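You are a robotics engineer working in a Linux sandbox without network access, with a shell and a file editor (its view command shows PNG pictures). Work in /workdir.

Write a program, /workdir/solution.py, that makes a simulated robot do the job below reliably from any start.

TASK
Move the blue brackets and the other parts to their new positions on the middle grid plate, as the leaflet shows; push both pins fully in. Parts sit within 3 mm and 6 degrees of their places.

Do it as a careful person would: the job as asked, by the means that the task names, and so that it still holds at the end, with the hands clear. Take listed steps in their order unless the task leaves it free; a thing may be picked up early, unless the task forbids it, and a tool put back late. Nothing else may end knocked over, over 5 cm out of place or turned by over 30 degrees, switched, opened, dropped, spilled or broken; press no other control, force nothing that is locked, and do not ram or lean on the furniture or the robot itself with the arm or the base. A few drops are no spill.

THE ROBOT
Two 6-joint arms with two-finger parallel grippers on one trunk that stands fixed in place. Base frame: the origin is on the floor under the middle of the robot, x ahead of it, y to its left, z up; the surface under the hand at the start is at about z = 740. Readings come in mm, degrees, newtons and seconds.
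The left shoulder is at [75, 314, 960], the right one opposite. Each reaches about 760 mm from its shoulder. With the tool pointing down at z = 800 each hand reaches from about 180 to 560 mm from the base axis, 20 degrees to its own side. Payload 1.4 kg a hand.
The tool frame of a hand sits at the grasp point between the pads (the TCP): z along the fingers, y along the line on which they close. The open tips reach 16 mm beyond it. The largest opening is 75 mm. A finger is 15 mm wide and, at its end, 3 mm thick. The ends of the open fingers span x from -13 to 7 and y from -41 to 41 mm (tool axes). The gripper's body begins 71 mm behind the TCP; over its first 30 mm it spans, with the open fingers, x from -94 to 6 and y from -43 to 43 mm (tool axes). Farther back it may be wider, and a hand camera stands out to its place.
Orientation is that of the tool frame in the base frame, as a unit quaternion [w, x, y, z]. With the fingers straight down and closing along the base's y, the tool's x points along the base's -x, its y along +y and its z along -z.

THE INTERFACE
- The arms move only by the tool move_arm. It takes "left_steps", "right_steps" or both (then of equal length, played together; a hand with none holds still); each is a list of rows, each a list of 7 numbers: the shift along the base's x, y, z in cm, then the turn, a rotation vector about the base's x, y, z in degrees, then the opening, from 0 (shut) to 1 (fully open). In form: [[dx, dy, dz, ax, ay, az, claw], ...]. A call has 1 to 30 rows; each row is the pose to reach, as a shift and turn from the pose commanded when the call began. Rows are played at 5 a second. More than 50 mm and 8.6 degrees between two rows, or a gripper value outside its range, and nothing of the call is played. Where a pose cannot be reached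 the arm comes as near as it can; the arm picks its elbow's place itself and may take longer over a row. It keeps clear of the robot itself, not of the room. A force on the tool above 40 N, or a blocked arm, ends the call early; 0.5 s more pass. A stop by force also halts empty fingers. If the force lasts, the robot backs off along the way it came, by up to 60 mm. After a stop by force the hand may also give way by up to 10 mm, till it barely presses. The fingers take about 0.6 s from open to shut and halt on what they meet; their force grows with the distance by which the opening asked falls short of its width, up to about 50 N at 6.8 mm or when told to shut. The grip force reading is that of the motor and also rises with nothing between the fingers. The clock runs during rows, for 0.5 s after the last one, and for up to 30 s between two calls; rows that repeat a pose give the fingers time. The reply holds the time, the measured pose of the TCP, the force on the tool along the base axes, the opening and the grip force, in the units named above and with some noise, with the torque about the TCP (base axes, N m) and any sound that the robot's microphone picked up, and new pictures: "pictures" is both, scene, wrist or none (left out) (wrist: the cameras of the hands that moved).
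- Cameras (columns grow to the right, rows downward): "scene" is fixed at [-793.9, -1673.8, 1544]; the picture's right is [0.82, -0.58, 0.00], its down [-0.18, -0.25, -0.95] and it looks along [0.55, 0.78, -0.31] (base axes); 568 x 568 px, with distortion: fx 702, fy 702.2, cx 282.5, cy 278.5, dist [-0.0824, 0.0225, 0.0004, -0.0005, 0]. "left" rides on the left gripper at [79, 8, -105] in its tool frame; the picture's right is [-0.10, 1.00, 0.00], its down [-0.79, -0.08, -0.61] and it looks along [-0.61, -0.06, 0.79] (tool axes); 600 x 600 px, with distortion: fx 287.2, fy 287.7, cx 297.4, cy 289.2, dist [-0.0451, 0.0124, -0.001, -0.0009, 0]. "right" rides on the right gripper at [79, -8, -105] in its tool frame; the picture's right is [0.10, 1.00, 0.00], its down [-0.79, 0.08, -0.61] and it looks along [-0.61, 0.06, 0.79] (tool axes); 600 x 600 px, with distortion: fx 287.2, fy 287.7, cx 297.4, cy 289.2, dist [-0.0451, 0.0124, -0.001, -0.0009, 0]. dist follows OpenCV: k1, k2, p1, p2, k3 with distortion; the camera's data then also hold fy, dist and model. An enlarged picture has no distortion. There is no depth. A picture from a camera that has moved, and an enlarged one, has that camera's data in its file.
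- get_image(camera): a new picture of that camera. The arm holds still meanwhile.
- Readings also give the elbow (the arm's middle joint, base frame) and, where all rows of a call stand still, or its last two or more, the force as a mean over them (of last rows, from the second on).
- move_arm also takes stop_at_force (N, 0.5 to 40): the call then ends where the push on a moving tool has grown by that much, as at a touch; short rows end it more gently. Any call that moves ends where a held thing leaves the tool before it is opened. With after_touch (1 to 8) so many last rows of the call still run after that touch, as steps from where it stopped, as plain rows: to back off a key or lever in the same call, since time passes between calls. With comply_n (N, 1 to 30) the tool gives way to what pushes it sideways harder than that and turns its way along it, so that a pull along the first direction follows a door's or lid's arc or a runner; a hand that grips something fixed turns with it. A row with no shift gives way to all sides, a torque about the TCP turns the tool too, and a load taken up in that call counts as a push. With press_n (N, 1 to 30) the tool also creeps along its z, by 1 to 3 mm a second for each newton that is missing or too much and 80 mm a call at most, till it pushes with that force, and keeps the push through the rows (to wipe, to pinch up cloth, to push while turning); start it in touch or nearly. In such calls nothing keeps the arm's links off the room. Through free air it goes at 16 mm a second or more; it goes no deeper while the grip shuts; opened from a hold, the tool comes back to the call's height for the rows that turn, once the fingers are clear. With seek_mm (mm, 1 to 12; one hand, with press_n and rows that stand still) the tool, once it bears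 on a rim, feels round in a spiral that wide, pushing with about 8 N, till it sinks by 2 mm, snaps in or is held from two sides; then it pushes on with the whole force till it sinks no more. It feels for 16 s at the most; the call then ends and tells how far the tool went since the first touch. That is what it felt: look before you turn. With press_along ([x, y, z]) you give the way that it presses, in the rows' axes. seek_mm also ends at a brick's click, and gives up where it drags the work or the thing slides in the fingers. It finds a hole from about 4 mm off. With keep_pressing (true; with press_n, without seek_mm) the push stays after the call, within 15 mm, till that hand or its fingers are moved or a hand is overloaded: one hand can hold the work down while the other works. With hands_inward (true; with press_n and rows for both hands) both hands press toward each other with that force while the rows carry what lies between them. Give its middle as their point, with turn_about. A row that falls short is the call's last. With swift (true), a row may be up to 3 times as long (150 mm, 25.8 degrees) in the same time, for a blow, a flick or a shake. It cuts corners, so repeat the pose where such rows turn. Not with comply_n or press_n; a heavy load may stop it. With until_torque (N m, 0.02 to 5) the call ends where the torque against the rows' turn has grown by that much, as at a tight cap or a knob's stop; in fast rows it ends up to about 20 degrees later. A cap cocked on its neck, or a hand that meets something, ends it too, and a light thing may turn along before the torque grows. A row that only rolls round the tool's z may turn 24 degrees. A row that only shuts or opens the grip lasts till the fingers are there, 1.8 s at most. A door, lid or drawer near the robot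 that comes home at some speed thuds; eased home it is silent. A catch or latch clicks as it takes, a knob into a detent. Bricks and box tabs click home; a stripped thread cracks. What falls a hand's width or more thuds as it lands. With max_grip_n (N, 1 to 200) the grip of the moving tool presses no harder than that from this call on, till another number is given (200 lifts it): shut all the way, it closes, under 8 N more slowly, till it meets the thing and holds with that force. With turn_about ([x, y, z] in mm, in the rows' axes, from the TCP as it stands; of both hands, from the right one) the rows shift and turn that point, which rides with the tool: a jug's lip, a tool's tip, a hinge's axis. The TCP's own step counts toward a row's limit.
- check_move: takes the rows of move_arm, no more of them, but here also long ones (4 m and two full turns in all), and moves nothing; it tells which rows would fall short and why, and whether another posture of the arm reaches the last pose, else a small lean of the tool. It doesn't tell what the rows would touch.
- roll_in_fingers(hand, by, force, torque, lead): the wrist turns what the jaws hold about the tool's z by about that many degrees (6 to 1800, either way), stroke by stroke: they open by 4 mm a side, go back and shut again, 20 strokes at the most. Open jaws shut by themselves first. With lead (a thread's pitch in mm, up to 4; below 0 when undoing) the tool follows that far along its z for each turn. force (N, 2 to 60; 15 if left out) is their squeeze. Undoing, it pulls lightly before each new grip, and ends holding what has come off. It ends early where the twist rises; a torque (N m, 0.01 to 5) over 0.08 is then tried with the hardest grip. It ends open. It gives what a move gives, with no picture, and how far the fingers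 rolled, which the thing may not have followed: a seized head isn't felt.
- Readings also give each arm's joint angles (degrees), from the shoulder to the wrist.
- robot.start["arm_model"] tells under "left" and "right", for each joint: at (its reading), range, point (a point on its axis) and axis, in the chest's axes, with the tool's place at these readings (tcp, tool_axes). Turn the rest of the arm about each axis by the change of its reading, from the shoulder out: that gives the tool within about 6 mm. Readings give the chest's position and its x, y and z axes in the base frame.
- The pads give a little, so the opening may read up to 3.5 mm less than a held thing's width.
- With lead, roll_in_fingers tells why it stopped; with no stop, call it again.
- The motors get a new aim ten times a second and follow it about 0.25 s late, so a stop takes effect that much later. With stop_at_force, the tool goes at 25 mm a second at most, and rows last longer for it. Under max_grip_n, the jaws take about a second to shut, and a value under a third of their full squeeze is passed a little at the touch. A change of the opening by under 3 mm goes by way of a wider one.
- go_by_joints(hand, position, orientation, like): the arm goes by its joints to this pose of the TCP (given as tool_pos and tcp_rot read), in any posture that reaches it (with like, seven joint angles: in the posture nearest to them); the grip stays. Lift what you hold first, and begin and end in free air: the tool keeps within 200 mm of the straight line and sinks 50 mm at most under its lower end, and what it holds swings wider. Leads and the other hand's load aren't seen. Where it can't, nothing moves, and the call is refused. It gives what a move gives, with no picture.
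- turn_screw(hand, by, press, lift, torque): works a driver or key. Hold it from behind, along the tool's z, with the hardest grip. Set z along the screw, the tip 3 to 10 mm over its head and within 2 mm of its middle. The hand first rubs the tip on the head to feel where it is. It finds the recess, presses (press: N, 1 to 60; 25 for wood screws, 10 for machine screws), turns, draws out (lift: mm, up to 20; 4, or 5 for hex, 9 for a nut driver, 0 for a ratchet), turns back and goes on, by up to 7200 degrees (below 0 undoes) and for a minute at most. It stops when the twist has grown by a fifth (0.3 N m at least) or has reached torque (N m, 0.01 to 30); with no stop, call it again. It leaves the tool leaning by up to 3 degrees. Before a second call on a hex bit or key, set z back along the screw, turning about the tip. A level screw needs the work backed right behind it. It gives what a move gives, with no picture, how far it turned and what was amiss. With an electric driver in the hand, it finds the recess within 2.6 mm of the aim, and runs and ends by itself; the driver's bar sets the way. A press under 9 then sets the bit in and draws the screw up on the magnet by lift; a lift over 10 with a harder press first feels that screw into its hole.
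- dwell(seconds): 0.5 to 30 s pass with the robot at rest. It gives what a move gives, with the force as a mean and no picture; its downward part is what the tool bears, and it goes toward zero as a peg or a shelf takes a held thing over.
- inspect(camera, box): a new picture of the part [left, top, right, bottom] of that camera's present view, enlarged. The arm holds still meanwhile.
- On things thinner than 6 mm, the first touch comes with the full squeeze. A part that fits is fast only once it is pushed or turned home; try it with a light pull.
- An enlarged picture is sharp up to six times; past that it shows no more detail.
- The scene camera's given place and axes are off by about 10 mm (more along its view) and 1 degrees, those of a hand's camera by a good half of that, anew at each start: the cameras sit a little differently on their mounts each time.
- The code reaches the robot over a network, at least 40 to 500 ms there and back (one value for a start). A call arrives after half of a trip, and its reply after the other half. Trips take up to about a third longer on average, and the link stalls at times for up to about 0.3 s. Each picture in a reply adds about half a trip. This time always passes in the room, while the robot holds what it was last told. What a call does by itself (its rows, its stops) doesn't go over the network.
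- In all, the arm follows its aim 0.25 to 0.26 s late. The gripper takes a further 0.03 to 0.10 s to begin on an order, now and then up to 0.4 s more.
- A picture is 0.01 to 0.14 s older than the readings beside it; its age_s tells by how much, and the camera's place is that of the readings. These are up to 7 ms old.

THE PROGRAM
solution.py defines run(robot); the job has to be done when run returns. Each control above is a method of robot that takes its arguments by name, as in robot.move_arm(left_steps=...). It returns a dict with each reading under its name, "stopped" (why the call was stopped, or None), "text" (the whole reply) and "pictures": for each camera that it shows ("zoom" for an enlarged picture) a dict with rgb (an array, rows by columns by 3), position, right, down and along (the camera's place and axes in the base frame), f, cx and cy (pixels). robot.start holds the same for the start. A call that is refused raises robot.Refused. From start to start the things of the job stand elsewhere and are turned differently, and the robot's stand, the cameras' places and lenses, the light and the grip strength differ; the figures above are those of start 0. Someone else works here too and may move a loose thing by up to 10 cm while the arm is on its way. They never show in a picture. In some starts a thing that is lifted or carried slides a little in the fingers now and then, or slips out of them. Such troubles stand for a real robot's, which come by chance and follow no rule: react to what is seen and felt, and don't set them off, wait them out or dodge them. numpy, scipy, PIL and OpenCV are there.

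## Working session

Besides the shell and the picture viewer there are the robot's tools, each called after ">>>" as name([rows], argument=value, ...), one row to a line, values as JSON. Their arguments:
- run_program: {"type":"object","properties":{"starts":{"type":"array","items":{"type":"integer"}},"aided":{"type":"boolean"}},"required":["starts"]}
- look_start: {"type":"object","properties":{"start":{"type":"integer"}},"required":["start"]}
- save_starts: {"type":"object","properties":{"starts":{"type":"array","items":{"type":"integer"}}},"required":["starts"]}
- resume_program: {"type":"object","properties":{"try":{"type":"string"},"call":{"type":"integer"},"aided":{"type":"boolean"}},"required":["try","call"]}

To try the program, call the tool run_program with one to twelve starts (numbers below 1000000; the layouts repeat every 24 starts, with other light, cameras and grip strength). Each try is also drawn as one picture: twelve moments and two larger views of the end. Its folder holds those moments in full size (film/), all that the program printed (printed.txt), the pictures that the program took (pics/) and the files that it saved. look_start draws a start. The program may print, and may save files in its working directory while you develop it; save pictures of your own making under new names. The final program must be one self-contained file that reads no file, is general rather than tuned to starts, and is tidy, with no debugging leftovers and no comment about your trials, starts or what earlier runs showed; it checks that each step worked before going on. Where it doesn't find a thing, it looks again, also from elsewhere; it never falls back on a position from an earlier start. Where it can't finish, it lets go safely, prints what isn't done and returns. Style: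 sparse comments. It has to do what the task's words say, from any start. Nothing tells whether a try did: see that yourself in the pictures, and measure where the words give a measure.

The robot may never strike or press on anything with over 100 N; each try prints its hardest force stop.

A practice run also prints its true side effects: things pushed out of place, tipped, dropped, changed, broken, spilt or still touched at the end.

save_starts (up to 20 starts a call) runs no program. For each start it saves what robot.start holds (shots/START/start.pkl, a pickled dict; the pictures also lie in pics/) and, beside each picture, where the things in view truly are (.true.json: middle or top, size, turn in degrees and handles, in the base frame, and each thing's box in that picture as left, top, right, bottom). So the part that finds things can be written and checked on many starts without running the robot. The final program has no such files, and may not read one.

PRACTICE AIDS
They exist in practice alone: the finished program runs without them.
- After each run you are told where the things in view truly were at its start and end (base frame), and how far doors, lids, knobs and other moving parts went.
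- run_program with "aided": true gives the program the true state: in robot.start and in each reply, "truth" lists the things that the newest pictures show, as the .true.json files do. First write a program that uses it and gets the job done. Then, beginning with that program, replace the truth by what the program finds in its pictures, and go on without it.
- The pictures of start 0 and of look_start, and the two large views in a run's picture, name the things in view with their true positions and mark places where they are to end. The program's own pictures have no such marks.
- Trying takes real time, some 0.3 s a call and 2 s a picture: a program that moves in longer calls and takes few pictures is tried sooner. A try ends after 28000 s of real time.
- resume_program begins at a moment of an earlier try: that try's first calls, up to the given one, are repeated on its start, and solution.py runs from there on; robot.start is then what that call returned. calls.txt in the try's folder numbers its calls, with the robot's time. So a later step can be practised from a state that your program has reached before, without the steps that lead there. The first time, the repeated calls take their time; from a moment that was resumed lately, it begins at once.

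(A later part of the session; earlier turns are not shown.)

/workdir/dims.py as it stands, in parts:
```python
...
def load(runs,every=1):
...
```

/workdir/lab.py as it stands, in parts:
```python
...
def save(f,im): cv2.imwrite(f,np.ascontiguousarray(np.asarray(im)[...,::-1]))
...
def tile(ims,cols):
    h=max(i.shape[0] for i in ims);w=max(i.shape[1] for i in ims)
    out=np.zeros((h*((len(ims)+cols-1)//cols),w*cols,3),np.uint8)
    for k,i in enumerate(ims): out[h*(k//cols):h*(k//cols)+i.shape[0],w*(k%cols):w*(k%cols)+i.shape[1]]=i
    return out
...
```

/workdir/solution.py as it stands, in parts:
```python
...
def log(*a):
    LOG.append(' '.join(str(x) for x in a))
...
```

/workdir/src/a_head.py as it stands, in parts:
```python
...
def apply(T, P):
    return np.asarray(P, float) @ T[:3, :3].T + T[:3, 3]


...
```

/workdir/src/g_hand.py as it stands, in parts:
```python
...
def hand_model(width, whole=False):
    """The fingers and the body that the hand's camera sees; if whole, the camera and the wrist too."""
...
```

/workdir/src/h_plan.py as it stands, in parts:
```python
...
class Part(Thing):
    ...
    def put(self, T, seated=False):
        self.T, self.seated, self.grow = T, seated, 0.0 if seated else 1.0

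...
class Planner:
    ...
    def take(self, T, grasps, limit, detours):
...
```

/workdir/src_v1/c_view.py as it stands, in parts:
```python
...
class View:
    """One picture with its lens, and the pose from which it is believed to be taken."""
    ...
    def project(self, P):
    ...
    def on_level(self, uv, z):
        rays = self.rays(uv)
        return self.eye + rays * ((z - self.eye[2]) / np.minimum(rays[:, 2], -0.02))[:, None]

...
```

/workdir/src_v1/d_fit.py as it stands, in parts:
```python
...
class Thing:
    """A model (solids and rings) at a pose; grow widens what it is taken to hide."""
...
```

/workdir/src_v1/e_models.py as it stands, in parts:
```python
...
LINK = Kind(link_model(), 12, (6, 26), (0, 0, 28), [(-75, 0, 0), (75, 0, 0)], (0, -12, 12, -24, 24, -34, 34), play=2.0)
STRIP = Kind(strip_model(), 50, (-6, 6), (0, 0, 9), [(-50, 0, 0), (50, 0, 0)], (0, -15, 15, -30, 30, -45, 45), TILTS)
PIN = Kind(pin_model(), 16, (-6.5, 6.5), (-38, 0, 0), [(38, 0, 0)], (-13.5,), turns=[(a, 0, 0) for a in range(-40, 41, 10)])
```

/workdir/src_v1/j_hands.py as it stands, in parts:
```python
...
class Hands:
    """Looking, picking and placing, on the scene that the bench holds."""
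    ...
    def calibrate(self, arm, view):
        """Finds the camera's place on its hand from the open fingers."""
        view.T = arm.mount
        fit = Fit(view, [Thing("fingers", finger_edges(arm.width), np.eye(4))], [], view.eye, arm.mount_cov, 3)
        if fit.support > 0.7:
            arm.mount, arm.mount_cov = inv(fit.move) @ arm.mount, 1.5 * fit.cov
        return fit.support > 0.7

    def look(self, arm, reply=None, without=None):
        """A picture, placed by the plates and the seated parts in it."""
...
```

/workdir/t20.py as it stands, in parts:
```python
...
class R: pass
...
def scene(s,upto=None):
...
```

```bash
cd /workdir && cat src/j_hands.py exp1.py
```

```text
# ---------------------------------------------------------------- handling

class Trouble(Exception):
    """A step didn't work; the part is looked for and the step is tried again."""


class Hands:
    """Looking, picking and placing, on the scene that the bench holds."""

    def __init__(self, robot):
        self.robot = robot
        self.arms = [Arm(robot, hand) for hand in ("left", "right")]
        self.plates, self.parts, self.fixtures = [], [], []

    def things(self, *without):
        return [t for t in self.plates + self.parts + self.fixtures if t not in without]

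    def hand(self, arm):
        return Thing("hand", hand_model(round(arm.width)), arm.T, 2.0)

    def calibrate(self, arm, view):
        """Finds the camera's place on its hand from the open fingers."""
        view.T = arm.mount
        fit = Fit(view, [Thing("fingers", finger_edges(arm.width), np.eye(4))], [], view.eye, arm.mount_cov, 3)
        if fit.support > 0.7:
            arm.mount, arm.mount_cov = inv(fit.move) @ arm.mount, 1.5 * fit.cov
        return fit.support > 0.7

    def look(self, arm, reply=None, without=None):
        """A picture, placed by the plates and the seated parts in it."""
        view = View(reply["pictures"][arm.hand]) if reply and arm.hand in reply["pictures"] else arm.snap()
        view.T = arm.T @ arm.mount
        if arm.held:
            arm.held.put(arm.T @ arm.grip)
        marks = self.plates + [part for part in self.parts if part.seated and part is not without]
        others = [self.hand(arm), *self.things(*marks)]
        for widen in (1, 12):
            fit = Fit(view, marks, others, arm.T[:3, 3], arm.doubt * widen, 7)
            if fit.count < 40 or fit.support > 0.65:
                break
        log('   look', arm.hand, fit.count, round(fit.support, 2), widen, gap(inv(fit.move) @ arm.T, arm.T))  #dev
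        view.placed = fit.count >= 40 and fit.support > 0.55
        if view.placed:
            arm.cov[21:, 21:] *= widen
            arm.learn(inv(fit.move) @ arm.T, np.linalg.inv(fit.info + np.linalg.inv(arm.doubt)))
        view.T = arm.T @ arm.mount
        if arm.held:
            arm.held.put(arm.T @ arm.grip)
        return view

    def refit(self, arm, view, part, cov, pivot=None):
        pivot = part.T[:3, 3] if pivot is None else pivot
        return Fit(view, [part], [self.hand(arm), *self.things(part)], pivot, cov, 3)

    def see_held(self, arm, view):
        """Measures how the part lies in the fingers."""
        part, pad = arm.held, apply(arm.T, (-2, 0, 8))
        self.check_hold(arm)
        fit = self.refit(arm, view, part, spread([1.2, 0.6, 1.2, 1, 2, 0.8], arm.T), pad)
        if fit.support < 0.8:
            wide = self.refit(arm, view, part, spread([6, 1, 6, 5, 10, 2], arm.T), pad)
            fit = wide if wide.support > fit.support + 0.08 else fit
        log('   held', part.name, fit.count, round(fit.support, 2), (fit.nudge.reshape(2, 3) @ arm.T[:3, :3]).ravel(), 'w', arm.width, 'F', arm.force)  #dev
        if fit.support > 0.4:
            part.put(fit.move @ part.T)
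            arm.grip = inv(arm.T) @ part.T
        shot(self, arm, view)  #dev

    def check_hold(self, arm):
        if arm.width < arm.held.kind.width - 7:
            part, arm.held = arm.held, None
            raise Trouble(f"the {part.name} slipped out of the fingers")

    def travel(self, arm, goal, opening=None, picture=True):
        for other in self.arms:
            if other is not arm and norm(gap(other.aim, other.home)[:3]) > 30:
                other.play(plan_travel(other, other.home, self.things()))
        arm.opening = arm.opening if opening is None else opening
        for _ in range(3):
            poses = plan_travel(arm, goal, self.things(arm.held))
            reply = arm.play(poses + poses[-1:], picture=picture)
            if arm.held:
                self.check_hold(arm)
            if not reply["stopped"]:
                return reply
            log('   stopped', reply["stopped"])  #dev
            arm.shift(15 * UP)
        raise Trouble("the arm is blocked on its way")

    def settle(self, arm, tool, within=1.2):
        for _ in range(3):
            if norm(gap(tool, arm.T)[:3]) < within:
                return
            arm.correct(tool, step=5)

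    def pick(self, arm, part, grasp, T):
        kind = part.kind
        part.T = T
        view = self.look(arm, self.travel(arm, nudge(T @ grasp, 26 * UP), jaws_for(kind)))
        if not part.seated:
            fit = self.refit(arm, view, part, spread([4, 4, 1.5, 1, 1, 3]))
            log('   loose', fit.count, round(fit.support, 2), fit.nudge)  #dev
            if fit.support < 0.5:
                raise Trouble(f"the {part.name} is no longer where it was")
            part.put(fit.move @ part.T)
        shot(self, arm, view)  #dev
        tool = part.T @ grasp
        arm.correct(nudge(tool, 10 * UP))
        self.settle(arm, tool)
        log('   at grasp', gap(arm.T, tool), arm.force)  #dev
        view = self.look(arm, arm.play([arm.aim] * 5, opening=0, picture=True))
        log('   shut', gap(arm.T, tool), arm.force, arm.width)  #dev
        arm.held, arm.grip = part, inv(arm.T) @ part.T
        part.put(part.T)
        self.see_held(arm, view)
        reply = arm.shift(20 * UP, step=4)
        log('   lifted', gap(arm.T, tool), arm.force, arm.width, reply["stopped"])  #dev
        self.check_hold(arm)

    def place(self, arm, goal):
        """Lines the held part up before its seat and feeds it in, looking after each step."""
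        part, kind = arm.held, arm.held.kind
        goal = best_stance(arm, kind, goal, inv(arm.grip), way_in(kind, goal), self.things(part))[1]
        out, clear = goal[:3, :3] @ unit(kind.lead), norm(kind.lead)

        def tool_at(distance):
            return nudge(goal, out * distance) @ inv(arm.grip)

        def watch(reply):
            self.see_held(arm, self.look(arm, reply))
            miss = apply(part.T, kind.mates) - apply(goal, kind.mates)
            log('   off', gap(part.T, goal), reply["stopped"], 'lag', gap(arm.aim, arm.read)[:3])  #dev
            return norm(np.cross(miss, out)).max(), (miss @ out).max()

        def go(distance):
            return watch(arm.correct(tool_at(distance), step=3, picture=True))

        def push():
            return -gap(arm.aim, arm.read)[:3] @ out

        watch(self.travel(arm, tool_at(clear + 14)))
        for _ in range(4):
            for _ in range(4):
                aside, height = go(clear + 3)
                if aside < 2 and height < clear + 6:
                    break
            free = push()
            aside, height = go(clear - 4)
            for _ in range(int(clear / 9) + 3):
                if height < 0.9 or push() - free > 13:
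                    break
                aside, height = go(max(height - 9, -3))
            if height < (6 if kind is PIN else 1.5) and aside < kind.play:
                break
            log('   again', aside, height)  #dev
            arm.shift(out * (max(push() - free, 0) + max(clear - height, 0) + 5), step=4)
        if push() - free > 4:
            arm.shift(out * (push() - free - 3))
        arm.play([arm.aim] * 3, opening=jaws_for(kind))
        arm.held = None
        view = self.look(arm, arm.shift(28 * UP, step=6, picture=True))
        if kind is PIN:
            return self.push_home(arm, part, goal)
        fit = self.refit(arm, view, part, spread([2, 2, 2, 2, 2, 2]))
        log('   left at', round(fit.support, 2), gap(fit.move @ part.T, goal))  #dev
        if fit.support < 0.6 or norm(gap(fit.move @ part.T, goal)[:3]) > 3:
            raise Trouble(f"the {part.name} didn't go into its seat")
        part.put(goal, True)
        shot(self, arm, view)  #dev

    def push_home(self, arm, pin, goal):
        """Presses on the pin's head with the shut fingertips till it stops."""
        axis = goal[:3, 0]
        turn = tool_turn(np.degrees(np.arctan2(axis[1], axis[0])), 38)
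        home = pose(apply(goal, (-16, 0, 0)) - 5 * UP - apply(turn, (-8.2, 0, 16))) @ turn
        self.look(arm, self.travel(arm, nudge(home, 16 * UP - 26 * axis), 0))
        self.look(arm, arm.correct(nudge(home, -20 * axis), step=4, picture=True))
        self.look(arm, arm.correct(nudge(home, -9 * axis), step=4, picture=True))
        for beyond in (8, 6):
            view = self.look(arm, arm.correct(nudge(home, beyond * axis), step=2.5, picture=True))
            log('   pushed', gap(arm.T, home), 'lag', gap(arm.aim, arm.read)[:3], arm.force)  #dev
        shot(self, arm, view)  #dev
        arm.shift(-32 * axis, step=5)
        view = self.look(arm, self.travel(arm, pose(goal[:3, 3] + 40 * UP) @ tool_turn(0, 25), WIDEST))
        pin.put(goal)
        fit = self.refit(arm, view, pin, spread([3, 0.4, 0.4, 0.1, 0.5, 0.5], goal))
        log('   pin at', round(fit.support, 2), fit.nudge)  #dev
        pin.put(goal, True)
        shot(self, arm, view)  #dev
def run(robot):
    robot = Spy(robot)
    try:
        J = Hands(robot); Y = (0, 0, 90)
        for a in J.arms: log('cal', J.calibrate(a, View(robot.start['pictures'][a.hand])))
        tr = {t['name']: t for t in robot.start['truth']['things']} if isinstance(robot.start['truth'], dict) else {t['name']: t for t in robot.start['truth']}
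        J.plates = [Thing('mid', plate_model(4, 6), pose((520, 40, 760))), Thing('rp', plate_model(4, 3), pose((560, -215, 760))), Thing('lp', plate_model(4, 3), pose((560, 295, 760)))]
        c = tr['pin cradle']; C = pose((*c['centre'][:2], 740), (0, 0, c['yaw'] + 90)); J.fixtures = [Thing('cradle', cradle_model(), C, 1)]
        P = {n: Part(n, k, T, k not in (LINK, STRIP, PIN)) for n, k, T in [('b1', BRACKET, pose((485, 270, 760), Y)), ('b2', BRACKET, pose((610, 345, 760))), ('b3', BRACKET, pose((510, -165, 760))), ('red', RISER, pose((635, -240, 760), Y)), ('yel', RISER, pose((610, 245, 760))), ('p1', PILLAR, pose((485, -265, 760))), ('p2', PILLAR, pose((535, -265, 760))),
          ('link', LINK, pose((*tr['drilled link']['centre'][:2], 740), (0, 0, tr['drilled link']['yaw']))), ('strip', STRIP, pose((*tr['test strip']['centre'][:2], 752), (0, 0, tr['test strip']['yaw']))),
          *[(f'pin{k}', PIN, C @ pose((-1, k * 24, 24), (0, -17, 0)) @ pose((-11, 0, 0))) for k in (-1, 1)]]}
        J.parts = list(P.values())
        for a, s in zip(J.arms[::-1], (-1, 1)):
            for p, yaw, lean in (((470, 260, 900), 0, 10), ((480, 130, 900), -25, 15)):
                J.look(a, J.travel(a, pose(np.array(p) * (1, s, 1)) @ tool_turn(yaw * s, lean)))
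        goals = [('yel', pose((545, -10, 760), Y)), ('red', pose((545, 140, 760), Y)), ('b1', pose((545, -10, 780), Y)), ('b2', pose((545, 140, 780), Y)), ('link', pose((545, 65, 789), Y)), ('pin-1', pose((531, -10, 802))), ('pin1', pose((531, 140, 802))), ('b3', pose((470, -85, 760))), ('p2', pose((445, 115, 760))), ('p1', pose((445, 15, 760))), ('strip', pose((445, 65, 778.2), Y))]
        skip, low = set(), set()
        for n, g in goals:
            if n in skip: continue
            if n in ('b1', 'b2') and g[1, 3] in low: g[2, 3] = 760
            p = P[n]; obs = J.things(p); st = []
            if p.kind in (RISER, BRACKET): st = [pose((x, y, 760), Y) for x in (445, 495) for y in (-60, -10, 40, 90)]
            if p.kind is LINK: st = [pose((470, y, 760), Y) for y in (0, 40)]
            st = [T for T in st if min(o.depth(apply(T, p.kind.points)).min() for o in obs if isinstance(o, Part)) > 5]
            try:
                for _ in range(2):
                    (cost, arm, G, src), to = Planner(J.arms, p, obs).route(g, st)
                    log(n, arm.hand, round(cost, 1), 'lean', round(np.degrees(np.arctan2(G[0, 2], -G[2, 2]))), 'tilt', round(np.degrees(np.arcsin(G[1, 2]))), to[:3, 3], 'call', len(robot.calls))
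                    J.pick(arm, p, G, src); J.place(arm, to)
                    if to is g: break
            except Trouble as e:
                log('TROUBLE', e); print(e, len(robot.calls))
                arm.held = None; J.parts.remove(p)
                if p.kind in (RISER, BRACKET, LINK) and n != 'b3': skip |= {'link', 'pin-1', 'pin1'}
                if p.kind is RISER: low.add(g[1, 3])
                arm.shift(30 * UP, opening=WIDEST)
                m = (p.T[:3, 3] + arm.T[:3, 3]) / 2
                r = J.travel(arm, pose((m[0] - 50, m[1], 880)) @ tool_turn(np.degrees(np.arctan2(m[1] - arm.chain.points[0][1], m[0] - 75)), 10))
                v = J.look(arm, r); shot(J, arm, v)
                pickle.dump((n, r, v.T, arm.T), open(f'drop{len(robot.calls)}.pkl', 'wb'))
                nm = {RISER: 'riser', BRACKET: 'bracket', LINK: 'link', PIN: 'clevis', STRIP: 'strip', PILLAR: 'pillar'}[p.kind]
                log('TRUTH', [(t['centre'], t['yaw'], t['tilt']) for t in (r['truth']['things'] if isinstance(r['truth'], dict) else r['truth']) if nm in t['name']])
        J.travel(arm, arm.home, picture=False)
    finally:
        finish(robot)
```

```bash
cd /workdir && cat lab.py t20.py t21.py; ls runs runs/008_start1 runs/013_start3 | head -120; ls shots shots/0 shots/0/pics
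```

```text
import glob,pickle,time,json
exec(''.join(open(f).read() for f in sorted(glob.glob('/workdir/src/[a-y]_*.py'))))
def save(f,im): cv2.imwrite(f,np.ascontiguousarray(np.asarray(im)[...,::-1]))
def draw(view,things,others=(),k=1,step=3,rot=True,gamma=.7,crop=None):
    im=(255*(view.rgb/255)**gamma).astype(np.uint8)
    im=cv2.resize(im,None,fx=k,fy=k,interpolation=cv2.INTER_CUBIC)
    o=Outline(view,things,others,np.zeros(3),step)
    if len(o.uv):
        off,w=o.measure(view,2.5)
        for p,f,ww in zip(o.uv,off,w):
            c=(0,255,0) if ww>0 and abs(f)<.8 else (255,0,255)
            q=(p+.5)*k-.5
            cv2.circle(im,(int(q[0]*16),int(q[1]*16)),10,c,-1,cv2.LINE_AA,4)
    if crop is not None:
        c=(view.project(np.array(crop[0],float))*k).astype(int);h=crop[1]//2
        im=cv2.copyMakeBorder(im,h,h,h,h,cv2.BORDER_CONSTANT);c=np.clip(c,0,im.shape[0]-2*h)
        im=im[c[1]:c[1]+2*h,c[0]:c[0]+2*h]
    return im[::-1,::-1] if rot else im
def tile(ims,cols):
    h=max(i.shape[0] for i in ims);w=max(i.shape[1] for i in ims)
    out=np.zeros((h*((len(ims)+cols-1)//cols),w*cols,3),np.uint8)
    for k,i in enumerate(ims): out[h*(k//cols):h*(k//cols)+i.shape[0],w*(k%cols):w*(k%cols)+i.shape[1]]=i
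    return out
def tool_read(r,h):
    T=pose(r[h+'_tool_pos']);T[:3,:3]=Rotation.from_quat(np.roll(r[h+'_tcp_rot'],-1)).as_matrix();return T
np.set_printoptions(precision=2,suppress=True,linewidth=170)
exec(open('lab.py').read())
import sys
class R: pass
def desc(G): 
    ax='xyz'[np.abs(G[:3,1]).argmax()]
    return f"{ax} lean{np.degrees(np.arctan2(G[0,2],-G[2,2])):.0f} z{np.round(G[:3,2],1)} at{apply(G,PAD).round()}"
Y=(0,0,90);M=pose((520,40,760))
def scene(s,upto=None):
    r=R();r.start=pickle.load(open(f'shots/{s}/start.pkl','rb'));A=[Arm(r,h) for h in('left','right')]
    tr={}
    for f in glob.glob(f'shots/{s}/pics/*.true.json'):
        for t in json.load(open(f))['things']: tr.setdefault(t['name'],{})[tuple(t['centre'])]=t
    one=lambda n:list(tr[n].values())[0]
    fixed=[Thing('mid',plate_model(4,6),M),Thing('rp',plate_model(4,3),pose((560,-215,760))),Thing('lp',plate_model(4,3),pose((560,295,760)))]
    c=one('pin cradle');C=pose((*c['centre'][:2],740),(0,0,c['yaw']+90));fixed.append(Thing('cradle',cradle_model(),C))
    P={n:Part(n,k,T,True) for n,k,T in[('b1',BRACKET,pose((485,270,760),Y)),('b2',BRACKET,pose((610,345,760))),('b3',BRACKET,pose((510,-165,760))),('red',RISER,pose((635,-240,760),Y)),('yel',RISER,pose((610,245,760))),('p1',PILLAR,pose((485,-265,760))),('p2',PILLAR,pose((535,-265,760))),
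      ('link',LINK,pose((*one('drilled link')['centre'][:2],740),(0,0,one('drilled link')['yaw']))),('strip',STRIP,pose((*one('test strip')['centre'][:2],752),(0,0,one('test strip')['yaw']))),
      *[(f'pin{k}',PIN,C@pose((-1,k*24,24),(0,-17,0))@pose((-11,0,0))) for k in(-1,1)]]}
    for n,g in goals:
        if n==upto or upto is None: break
        P[n].put(g,True)
    return A,fixed,P
goals=[('yel',pose((545,-10,760),Y)),('red',pose((545,140,760),Y)),('b1',pose((545,-10,780),Y)),('b2',pose((545,140,780),Y)),('link',pose((545,65,789),Y)),('pin-1',pose((531,-10,802))),('pin1',pose((531,140,802))),('b3',pose((470,-85,760))),('p2',pose((445,115,760))),('p1',pose((445,15,760))),('strip',pose((445,65,778),Y))]
def stations(p,obs):
    st=[]
    if p.kind in(RISER,BRACKET): st=[pose((x,y,760),Y) for x in(445,495) for y in(-60,-10,40,90)]+[pose((470,y,760)) for y in(-85,-35,15,65)]
    if p.kind is PILLAR: st=[pose((445,y,760)) for y in(-85,-35,65,165)]
    if p.kind is LINK: st=[pose((470,y,760),Y) for y in(0,40)]
    return [T for T in st if min(o.depth(apply(T,p.kind.points)).min() for o in obs if isinstance(o,Part))>5]
def route(A,p,g,obs,verbose=True):
    t=time.time();out=[];T=p.T
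    pl=Planner(A,p.kind,g,stations(p,obs),obs)
    while True:
        res=pl.first_step(T)
        if res is None: return False,'NO PLAN %.1f'%(time.time()-t)
        arm,gr,at=res;tool=at@gr.taking
        out.append(f"{arm.hand[0]} c{gr.cost:.1f} {desc(gr.taking)} down{np.degrees(np.arccos(-tool[2,2])):.0f} bend{arm.chain.solve(tool)[2]-13.8:.0f}")
        c,step=pl.onward(arm,gr,28,2)
        if isinstance(step,Meeting):
            arm,gr=step.taker,step.grasp;out.append(f"MEET {desc(gr.holding)}");c,step=pl.onward(arm,gr,28,1)
        if step is g: return True,' | '.join(out)+' %.1fs'%(time.time()-t)
        out.append(f'park{step[:2,3]}');T=step
if __name__=='__main__':
  for s in map(int,sys.argv[1:]):
    for n,g in goals:
        A,fixed,P=scene(s,n);p=P[n]
        if s!=int(sys.argv[1]) and p.kind not in(LINK,STRIP,PIN): continue
        print(s,n,route(A,p,g,fixed+[x for x in P.values() if x is not p])[1])
exec(open('t20.py').read().split("if __name__")[0])
rng=np.random.default_rng(int(sys.argv[1]))
REST={RISER:[(41,0,0),(-41,0,0),(90,0,0),(-90,0,0),(90,0,0),(180,0,0)],BRACKET:[(43,0,0),(-43,0,0),(90,0,0),(-90,0,0),(90,0,0),(0,135,0)],PILLAR:[(90,0,0)],LINK:[(90,0,0)],STRIP:[(0,0,0)],PIN:[(0,7,0)]}
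for n,g in goals:
    if len(sys.argv)>3 and n not in sys.argv[3:]: continue
    for k in range(int(sys.argv[2])):
        A,fixed,P=scene(int(rng.integers(24)),n);p=P[n];obs=fixed+[x for x in P.values() if x is not p]
        for _ in range(200):
            f=rng.random()**2;xy=p.T[:2,3]*(1-f)+g[:2,3]*f+rng.normal(0,20,2)
            yaw=np.degrees(np.arctan2(p.T[1,0],p.T[0,0]))+rng.normal(0,25 if p.kind not in(PILLAR,PIN) else 120)
            rest=REST[p.kind][rng.integers(len(REST[p.kind]))]
            T=pose((*xy,0),(0,0,yaw))@pose(turn=rest)
            z=760 if any(pl.depth(np.array([[*apply(T,p.kind.centre)[:2],750]]))[0]<0 for pl in fixed[:3]) else 740
            T[2,3]=z-apply(T,p.kind.corners)[:,2].min()
            if min(o.depth(apply(T,p.kind.points)).min() for o in obs)>-1.2: break
        p.put(T);ok,msg=route(A,p,g,obs)
        print(n,T[:3,3].round(),rest,round(yaw),msg,flush=True)
runs:
002_start1
004_start0
005_start0
006_start0
007_start2
008_start1
008_start10
008_start11
008_start12
008_start2
008_start3
008_start4
008_start5
008_start6
008_start7
008_start8
008_start9
009_start10
009_start3
010_start3
011_start0
012_start0
012_start1
013_start2
013_start3
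013_start4
013_start5
013_start6
013_start7
013_start8
013_start9

runs/008_start1:
calls.txt
film
film.png
log.pkl
pics
printed.txt
solution.py

runs/013_start3:
calls.pkl
calls.txt
drop116.pkl
drop60.pkl
film
film.png
log.txt
pics
printed.txt
s001.jpg
s002.jpg
s003.jpg
s004.jpg
s005.jpg
s006.jpg
s007.jpg
s008.jpg
s009.jpg
s010.jpg
s011.jpg
s012.jpg
s013.jpg
s014.jpg
s015.jpg
s016.jpg
s017.jpg
s018.jpg
s019.jpg
s020.jpg
s021.jpg
s022.jpg
s023.jpg
s024.jpg
s025.jpg
s026.jpg
s027.jpg
s028.jpg
s029.jpg
s030.jpg
s031.jpg
s032.jpg
s033.jpg
s034.jpg
s035.jpg
s036.jpg
s037.jpg
s038.jpg
s039.jpg
s040.jpg
s041.jpg
s042.jpg
s043.jpg
s044.jpg
s045.jpg
s046.jpg
s047.jpg
s048.jpg
s049.jpg
s050.jpg
s051.jpg
s052.jpg
s053.jpg
s054.jpg
s055.jpg
s056.jpg
s057.jpg
s058.jpg
s059.jpg
solution.py
shots:
0
1
10
11
12
13
14
15
16
17
18
19
2
20
21
22
23
24
25
3
4
48
5
6
7
8
9

shots/0:
pics
start.pkl

shots/0/pics:
000_left.json
000_left.png
000_left.true.json
000_right.json
000_right.png
000_right.true.json
000_scene.json
000_scene.png
000_scene.true.json
```

```bash
cd /workdir && cat > v1.py <<'E'
exec(open('lab.py').read())
import sys
L=pickle.load(open('runs/008_start1/log.pkl','rb'))
print(type(L), len(L))
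for k in (L if isinstance(L,dict) else L):
    print(k if isinstance(L,dict) else (k[0] if isinstance(k,(list,tuple)) else type(k)))
E
python3 v1.py; cat runs/008_start1/solution.py | tail -40; ls runs/008_start1/pics; python3 - <<'E'
import pickle
s=pickle.load(open('/workdir/shots/0/start.pkl','rb'))
print(s.keys()); print({k:list(v.keys()) for k,v in s['pictures'].items()})
E
```

```text
<class 'list'> 9



leaf
zleaf

mid
r
l
def ori(yaw,lean): return Rz(yaw)@Ry(-lean)@DOWN
class Dev:
    def __init__(s,robot):
        s.r=robot; s.last=robot.start; s.log=[]; s.claw={'left':1,'right':1}
    def pose(s,h): return np.array(s.last[h+'_tool_pos']),quat_R(s.last[h+'_tcp_rot'])
    def keep(s,tag,r):
        s.log.append((tag,{k:v for k,v in r.items()})); return r
    def go(s,h,p,R,claw=None,pics='none',tag='',step=35,**kw):
        if claw is not None: s.claw[h]=claw
        p0,R0=s.pose(h); d=np.array(p,float)-p0; w=Rot.from_matrix(R@R0.T).as_rotvec(degrees=True)
        n=int(max(1,np.ceil(np.linalg.norm(d)/step),np.ceil(np.linalg.norm(w)/7)))
        rows=[[*(d*k/n/10),*(w*k/n),s.claw[h]] for k in range(1,n+1)]
        rows.append(rows[-1])
        r=s.r.move_arm(**{h+'_steps':[list(map(float,x)) for x in rows]},pictures=pics,**kw)
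        s.last=r
        print(tag,h,np.round(p,1),r[h+'_tool_pos'],r[h+'_joint angles'],r[h+'_contact_force'],r[h+'_gripper_width'],r['stopped'],[l for l in r['text'].split('\n') if 'reach' in l])
        return s.keep(tag,r)
    def zoom(s,h,P,half,tag=''):
        c=s.last['pictures'].get(h) or s.pic
        s.pic=c
        R=np.array([c['right'],c['down'],c['along']]); x=R@(np.array(P)-c['position'])
        u=x[:2]/x[2]*c['f']+[c['cx'],c['cy']]; k=half/x[2]*c['f']
        u=np.clip(u,k,600-k)
        return s.box(h,[u[0]-k,u[1]-k,u[0]+k,u[1]+k],tag)
    def box(s,h,b,tag=''):
        return s.keep(tag,s.r.inspect(camera=h,box=[int(v) for v in b]))
    def save(s): pickle.dump(s.log,open('log.pkl','wb'))
def run(robot):
    d=Dev(robot)
    try:
        d.go('left',[330,450,980],ori(0,0))
        d.go('right',[430,-200,1000],ori(0,35))
        d.go('right',[590,0,1010],ori(0,58))
        d.go('right',[590,0,1010],ori(0,58),tag='leaf')
        d.box('right',[110,0,450,340],'zleaf')
        d.go('right',[450,-150,980],ori(10,20))
        d.go('right',[480,-60,940],ori(30,15),pics='wrist',tag='mid')
        d.go('right',[490,-330,930],ori(0,5),pics='wrist',tag='r')
        d.go('left',[520,420,930],ori(0,15),pics='wrist',tag='l')
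    finally: d.save()
000_left.json
000_left.png
000_right.json
000_right.png
000_scene.json
000_scene.png
006_zoom.json
006_zoom.png
008_right.json
008_right.png
010_right.json
010_right.png
011_left.json
011_left.png
dict_keys(['stopped', 'text', 't', 'left_tool_pos', 'left_tcp_rot', 'left_contact_force', 'left_ft_torque', 'left_gripper_width', 'left_finger_force', 'left_joint angles', 'left_elbow', 'right_tool_pos', 'right_tcp_rot', 'right_contact_force', 'right_ft_torque', 'right_gripper_width', 'right_finger_force', 'right_joint angles', 'right_elbow', 'chest position', 'chest axes', 'pictures', 'arm_model'])
{'scene': ['position', 'right', 'down', 'along', 'f', 'cx', 'cy', 'fy', 'dist', 'model', 'age_s', 'rgb'], 'right': ['position', 'right', 'down', 'along', 'f', 'cx', 'cy', 'fy', 'dist', 'model', 'age_s', 'rgb'], 'left': ['position', 'right', 'down', 'along', 'f', 'cx', 'cy', 'fy', 'dist', 'model', 'age_s', 'rgb']}
```

View /workdir/start0/pics/000_scene.png

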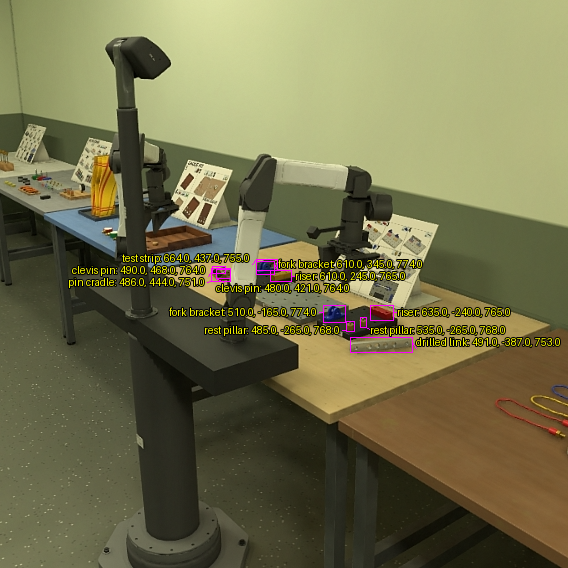

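```bash
cd /workdir && cat > v1.py <<'E'
exec(open('lab.py').read())
import sys
ims=[]
for s in (1,2,3):
    L=dict(pickle.load(open(f'runs/008_start{s}/log.pkl','rb')))
    for tag,h in (('l','left'),('mid','right'),('r','right')):
        ims.append(np.asarray(L[tag]['pictures'][h]['rgb'])[::-1,::-1])
save('o.png',tile(ims,3))
ims=[]
for s in (0,1,2,3,4,5):
    S=pickle.load(open(f'shots/{s}/start.pkl','rb'))
    for h in('left','right'): ims.append(cv2.resize(np.asarray(S['pictures'][h]['rgb'])[::-1,::-1],(400,400),interpolation=cv2.INTER_AREA))
save('o2.png',tile(ims,4))
E
python3 v1.py
```

```text
(no output)
```

View /workdir/o.png

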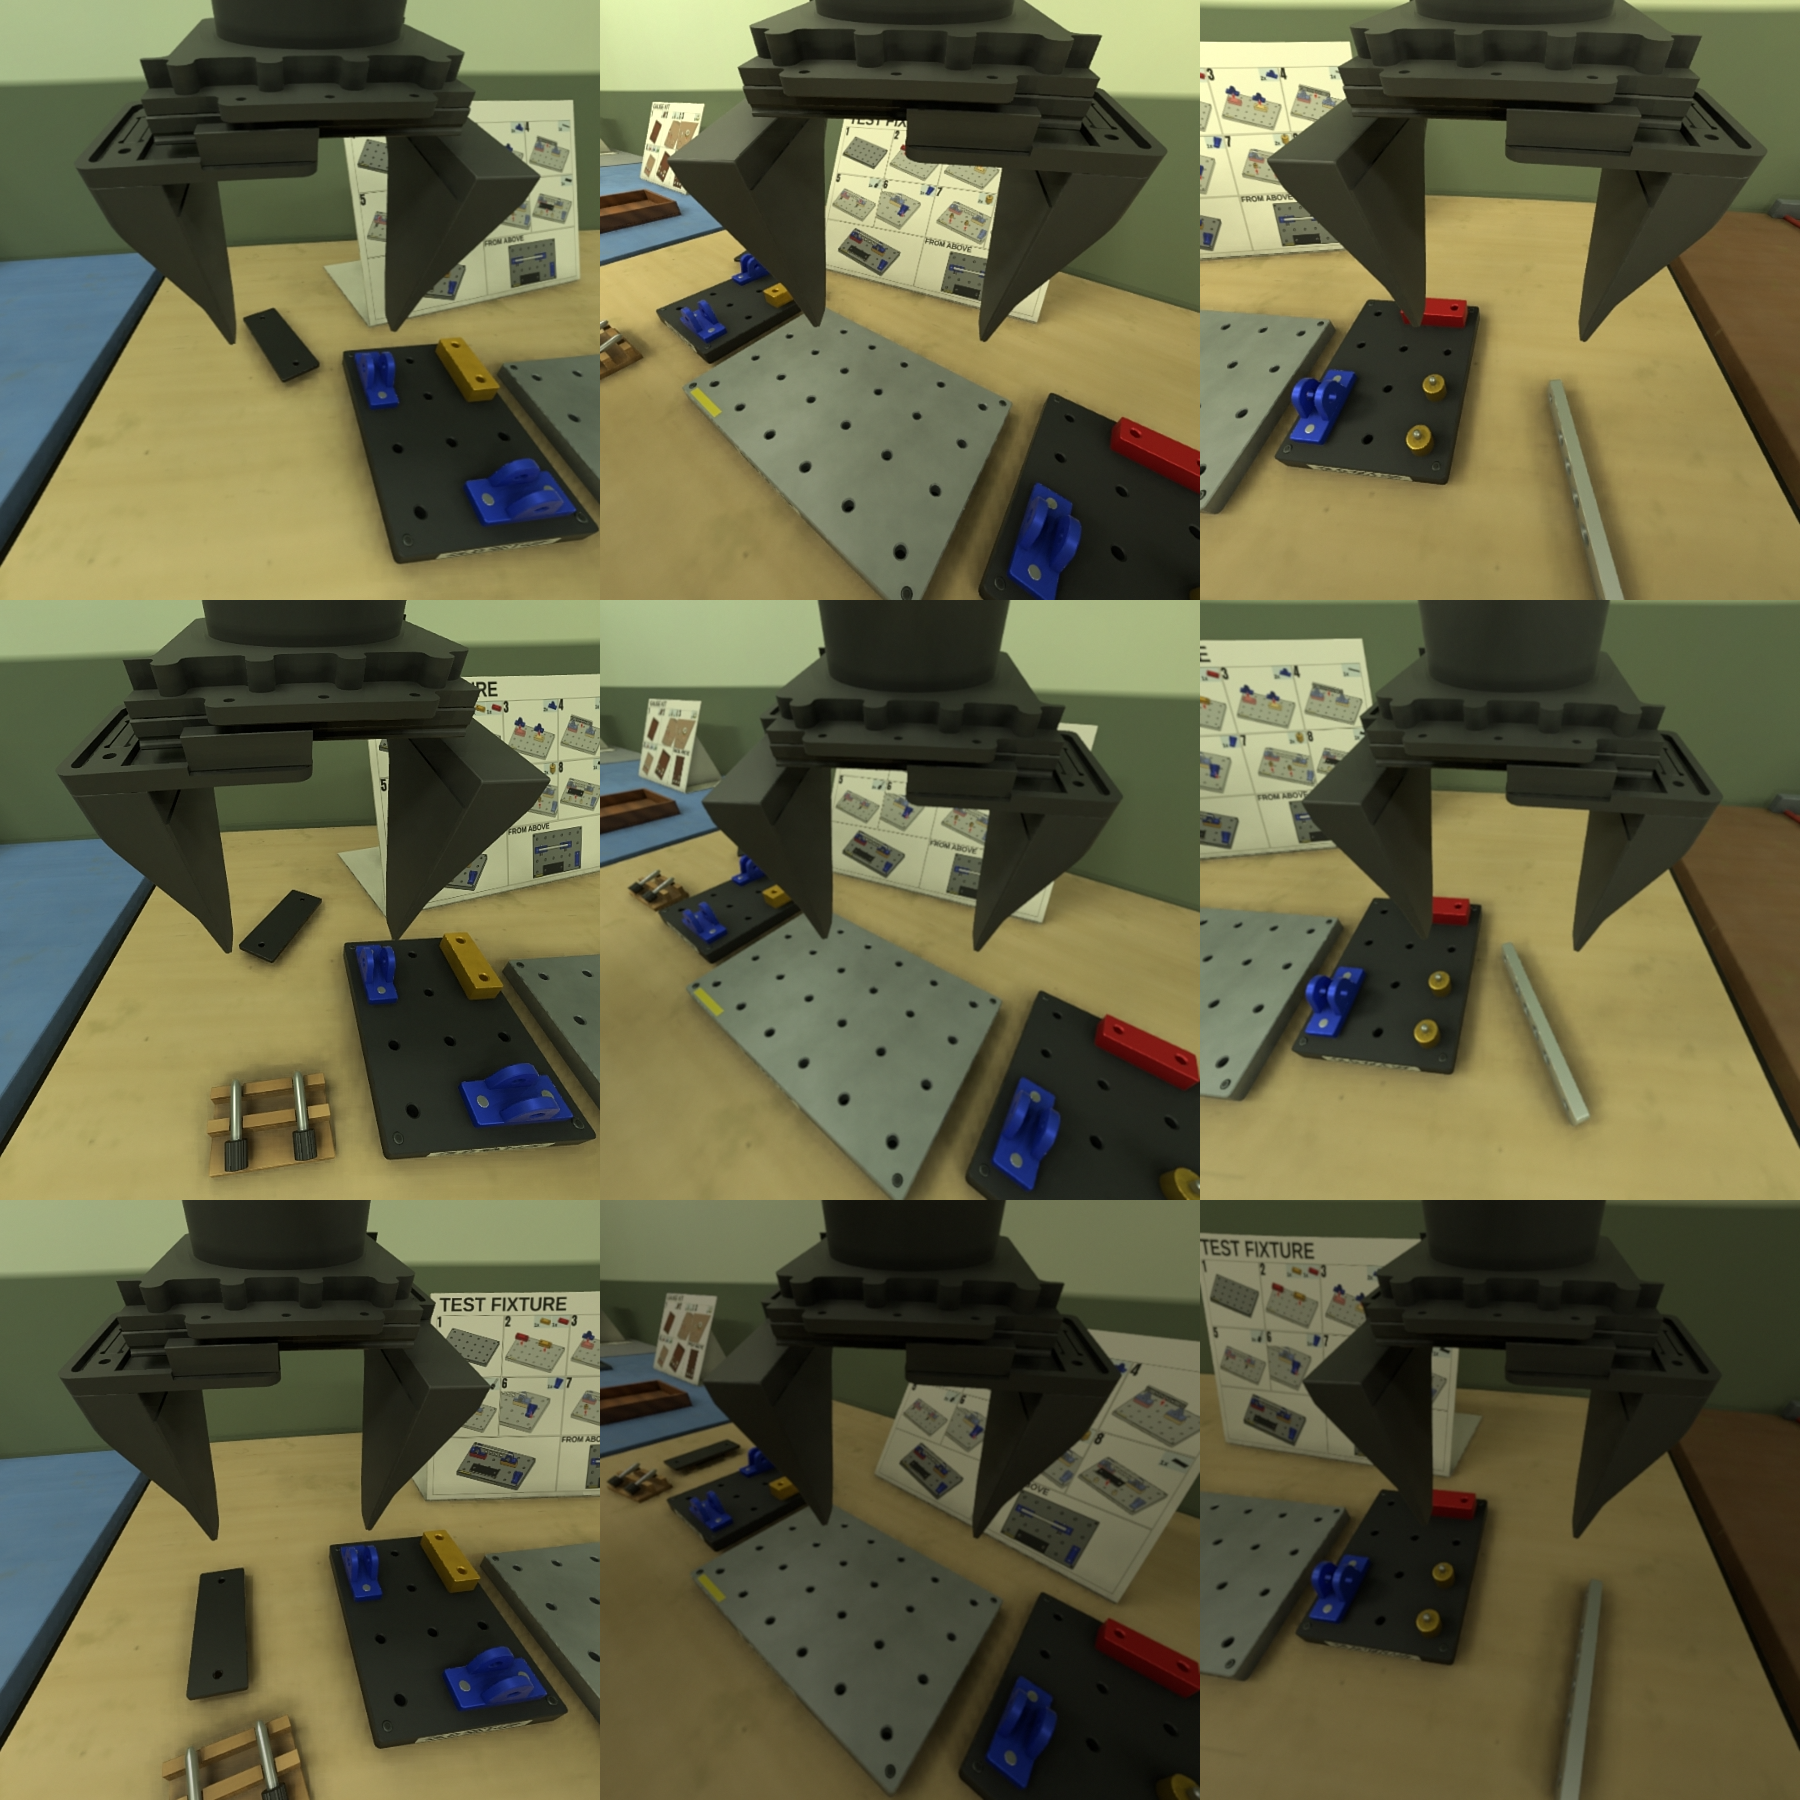

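View /workdir/o2.png

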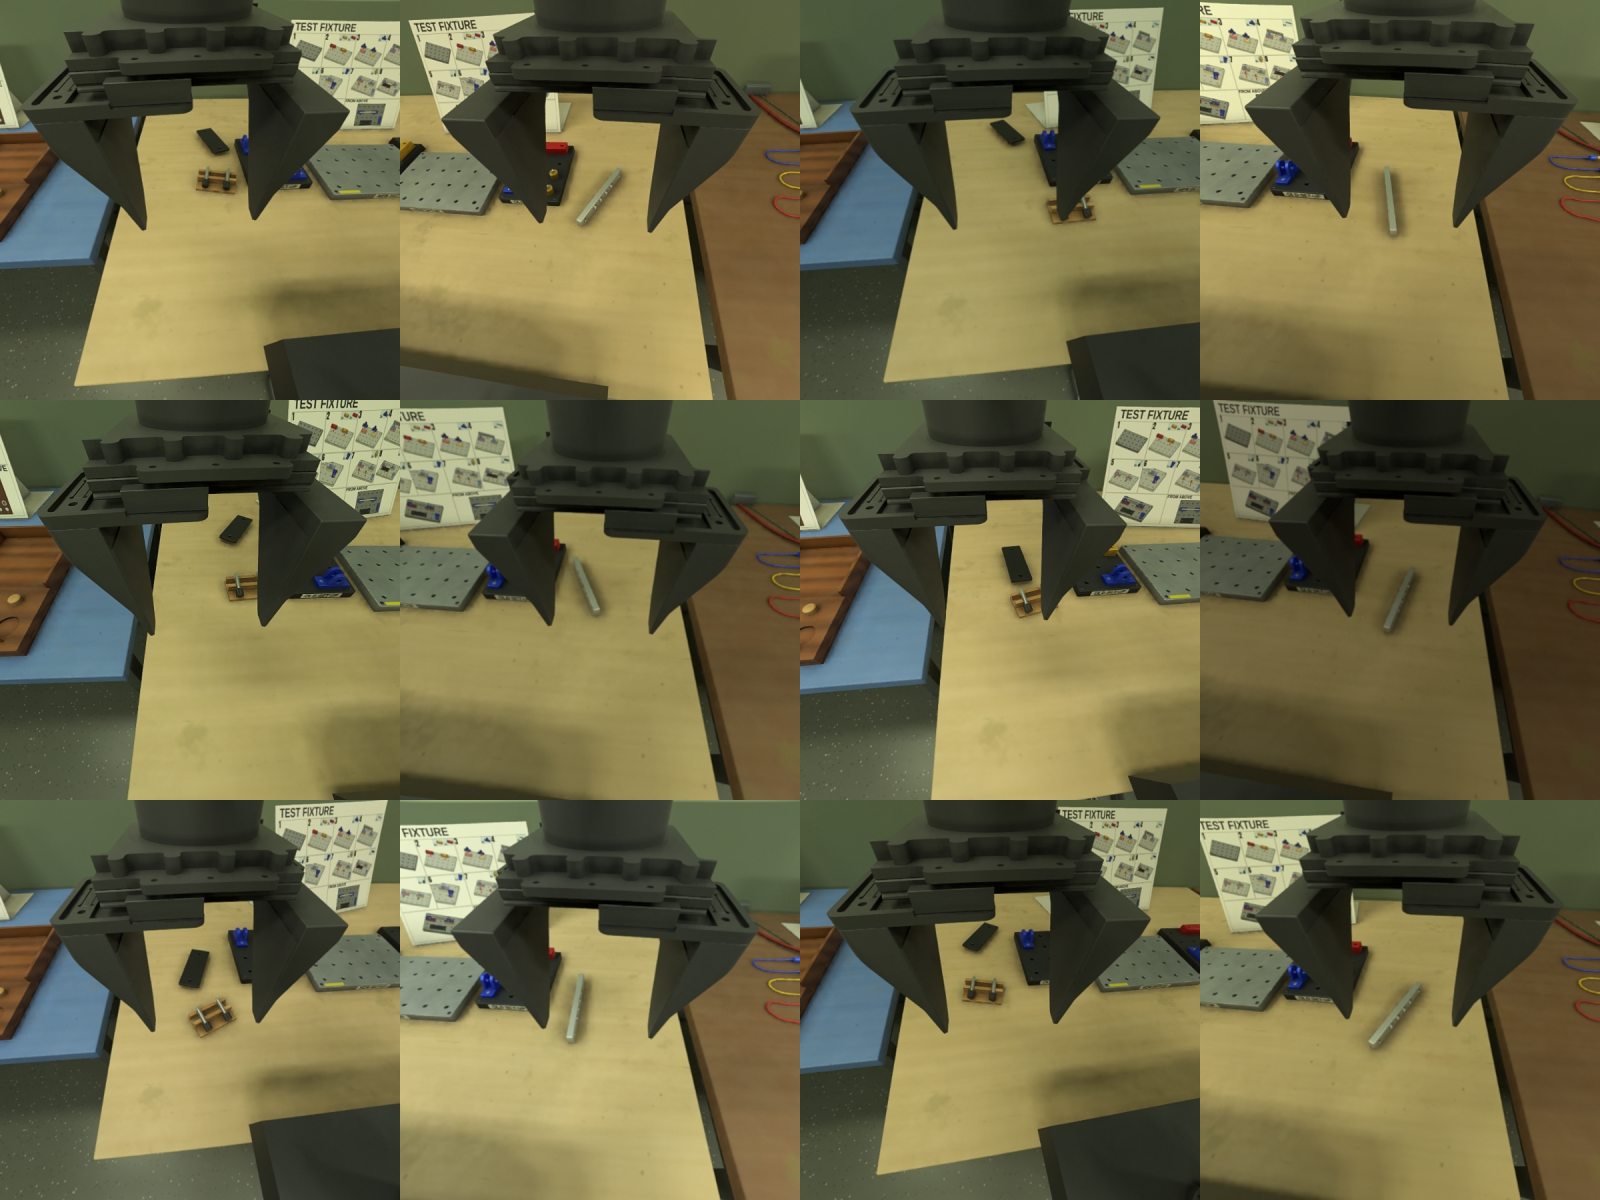

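```bash
cd /workdir && cat > v2.py <<'E'
exec(open('t20.py').read().split("if __name__")[0])
# place the old survey views with the true plates, and keep them
out=[]
for s in range(1,13):
    L=pickle.load(open(f'runs/008_start{s}/log.pkl','rb'))
    A,fixed,P=scene(s)
    r=R();r.start=pickle.load(open(f'shots/{s}/start.pkl','rb'))
    log=lambda *a:None
    J=Hands(r);J.plates=fixed[:3];J.fixtures=fixed[3:];J.parts=list(P.values())
    for p in J.parts: p.put(p.T,p.kind not in(LINK,STRIP,PIN))
    for a in J.arms: J.calibrate(a,View(r.start['pictures'][a.hand]))
    for tag,rep in L:
        if tag in('mid','r','l'):
            a=J.arms[tag!='l'];a.take(rep);v=J.look(a,rep)
            out.append(dict(s=s,tag=tag,pic=rep['pictures'][a.hand],T=v.T,tool=a.T,width=a.width,placed=v.placed))
    print(s,[o['placed'] for o in out[-3:]])
pickle.dump(out,open('views.pkl','wb'))
E
python3 v2.py
cat > v3.py <<'E'
exec(open('t20.py').read().split("if __name__")[0])
def sil(view,thing):
    m=np.zeros(view.rgb.shape[:2],np.uint8)
    for so in thing.solids:
        uv=view.project(apply(thing.T,so.points))
        cv2.fillConvexPoly(m,cv2.convexHull(np.int32(uv*16)),1,shift=4)
    return m>0
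import matplotlib; matplotlib.use('Agg'); import matplotlib.pyplot as plt
D={}
for o in pickle.load(open('views.pkl','rb')):
    if not o['placed']: continue
    A,fixed,P=scene(o['s']);v=View(o['pic']);v.T=o['T']
    hand=cv2.dilate(np.uint8(sil(v,Thing('h',hand_model(75),o['tool']))),np.ones((9,9)))>0
    ms={t.name:sil(v,t) for t in fixed}
    ms.update({t.name:sil(v,Thing('',t.model[:1],t.T)) for t in P.values()})
    for k in(-1,1): ms[f'shank{k}']=sil(v,Thing('',P[f'pin{k}'].model[1:],P[f'pin{k}'].T))
    allp=np.any([sil(v,t) for t in P.values()],0)
    g=np.stack(np.meshgrid(np.arange(600),np.arange(600)),-1).reshape(-1,2)
    W=v.on_level(g,740).reshape(600,600,3)
    table=(W[...,0]>300)&(W[...,0]<720)&(abs(W[...,1])<540)&~hand&~allp&~np.any(list(ms.values()),0)
    white=np.median(v.smooth[table],0)
    if o['tag']!='mid':print(o['s'],o['tag'],white)
    ms['table']=table
    for n,m in ms.items():
        if n in('mid','rp','lp','cradle'): m=m&~allp
        if n!='table': m=cv2.erode(np.uint8(m&~hand),np.ones((3,3)))>0
        px=v.smooth[m]
        if len(px)>20:
            px=px[np.random.default_rng(0).integers(len(px),size=150)]
            D.setdefault(n.rstrip('-123'),[]).append(np.log((px+3)/(white+3)))
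fig,ax=plt.subplots(1,2,figsize=(16,8))
for n,l in D.items():
    l=np.vstack(l);a=l[:,0]-l[:,1];b=l[:,2]-l[:,1];c=l[:,1]
    ax[0].plot(a,b,'.',ms=1.5,label=n);ax[1].plot(b,c,'.',ms=1.5)
    print(n.ljust(7),'r-g',np.percentile(a,[3,50,97]),'b-g',np.percentile(b,[3,50,97]),'g',np.percentile(c,[3,50,97]))
E
python3 v3.py 2>&1 | tail -50
```

```text
1 [np.True_, np.True_, np.True_]
2 [np.True_, np.True_, np.True_]
3 [np.True_, np.True_, np.True_]
4 [np.True_, np.True_, np.True_]
5 [np.True_, np.True_, np.True_]
6 [np.True_, np.True_, np.True_]
7 [np.True_, np.True_, np.True_]
8 [np.True_, np.True_, np.True_]
9 [np.True_, np.True_, np.True_]
10 [np.True_, np.True_, np.True_]
11 [np.True_, np.True_, np.True_]
12 [np.True_, np.True_, np.True_]
Traceback (most recent call last):
  File "/workdir/v3.py", line 8, in <module>
    import matplotlib; matplotlib.use('Agg'); import matplotlib.pyplot as plt
    ^^^^^^^^^^^^^^^^^
ModuleNotFoundError: No module named 'matplotlib'
```

```bash
cd /workdir && sed -i '/matplotlib/d;/^fig,ax/d;/ax\[0\]/d' v3.py && python3 v3.py 2>&1 | tail -40
```

```text
1 r [160.59 143.61  84.53]
1 l [170.29 158.39  94.72]
2 r [166.87 153.61  92.47]
2 l [155.42 143.72  84.28]
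3 r [101.89  89.86  51.83]
3 l [143.99 130.25  77.89]
4 r [182.55 169.1  109.42]
4 l [182.16 165.39 104.71]
5 r [165.72 150.46  88.37]
5 l [158.97 144.36  84.8 ]
6 r [148.28 136.26  80.49]
6 l [153.47 139.83  83.39]
7 r [142.   130.51  76.64]
7 l [148.95 142.26  84.08]
8 r [147.69 138.7   84.7 ]
8 l [156.55 150.95  91.14]
9 r [201.97 187.73 116.16]
9 l [187.02 174.19 103.75]
10 r [163.03 152.44  94.69]
10 l [167.65 158.41  99.95]
11 r [178.46 165.73  99.24]
11 l [163.19 147.66  86.66]
12 r [144.34 130.19  75.72]
12 l [157.08 142.13  84.11]
mid     r-g [-0.18 -0.17 -0.08] b-g [0.14 0.29 0.32] g [-1.26 -0.18  0.04]
rp      r-g [-0.2  -0.16 -0.07] b-g [0.12 0.28 0.33] g [-1.76 -1.23 -0.92]
lp      r-g [-0.2  -0.16 -0.05] b-g [0.02 0.27 0.33] g [-1.97 -1.16 -0.71]
cradle  r-g [0.05 0.12 0.18] b-g [-0.34 -0.11  0.03] g [-1.11 -0.61 -0.07]
b       r-g [-0.8  -0.51 -0.18] b-g [0.81 1.42 1.77] g [-2.12 -1.26 -0.51]
red     r-g [0.93 1.41 1.96] b-g [0.04 0.29 0.43] g [-2.7  -1.62 -1.19]
yel     r-g [0.09 0.13 0.18] b-g [-1.7  -0.96 -0.49] g [-1.15 -0.7  -0.11]
p       r-g [-0.11  0.06  0.12] b-g [-1.12 -0.62  0.21] g [-1.42 -0.46 -0.01]
strip   r-g [-0.21 -0.15 -0.02] b-g [-0.08  0.21  0.59] g [-1.53 -1.08 -0.71]
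shank   r-g [-0.15 -0.1  -0.01] b-g [0.05 0.26 0.39] g [-0.7  -0.14  0.38]
table   r-g [-0.01  0.    0.02] b-g [-0.03  0.    0.05] g [-0.65 -0.    0.14]
link    r-g [-0.17 -0.15 -0.05] b-g [0.13 0.26 0.32] g [-0.48 -0.03  0.18]
pin     r-g [-0.14 -0.09  0.1 ] b-g [-0.29  0.18  0.31] g [-1.89 -1.04 -0.32]
```

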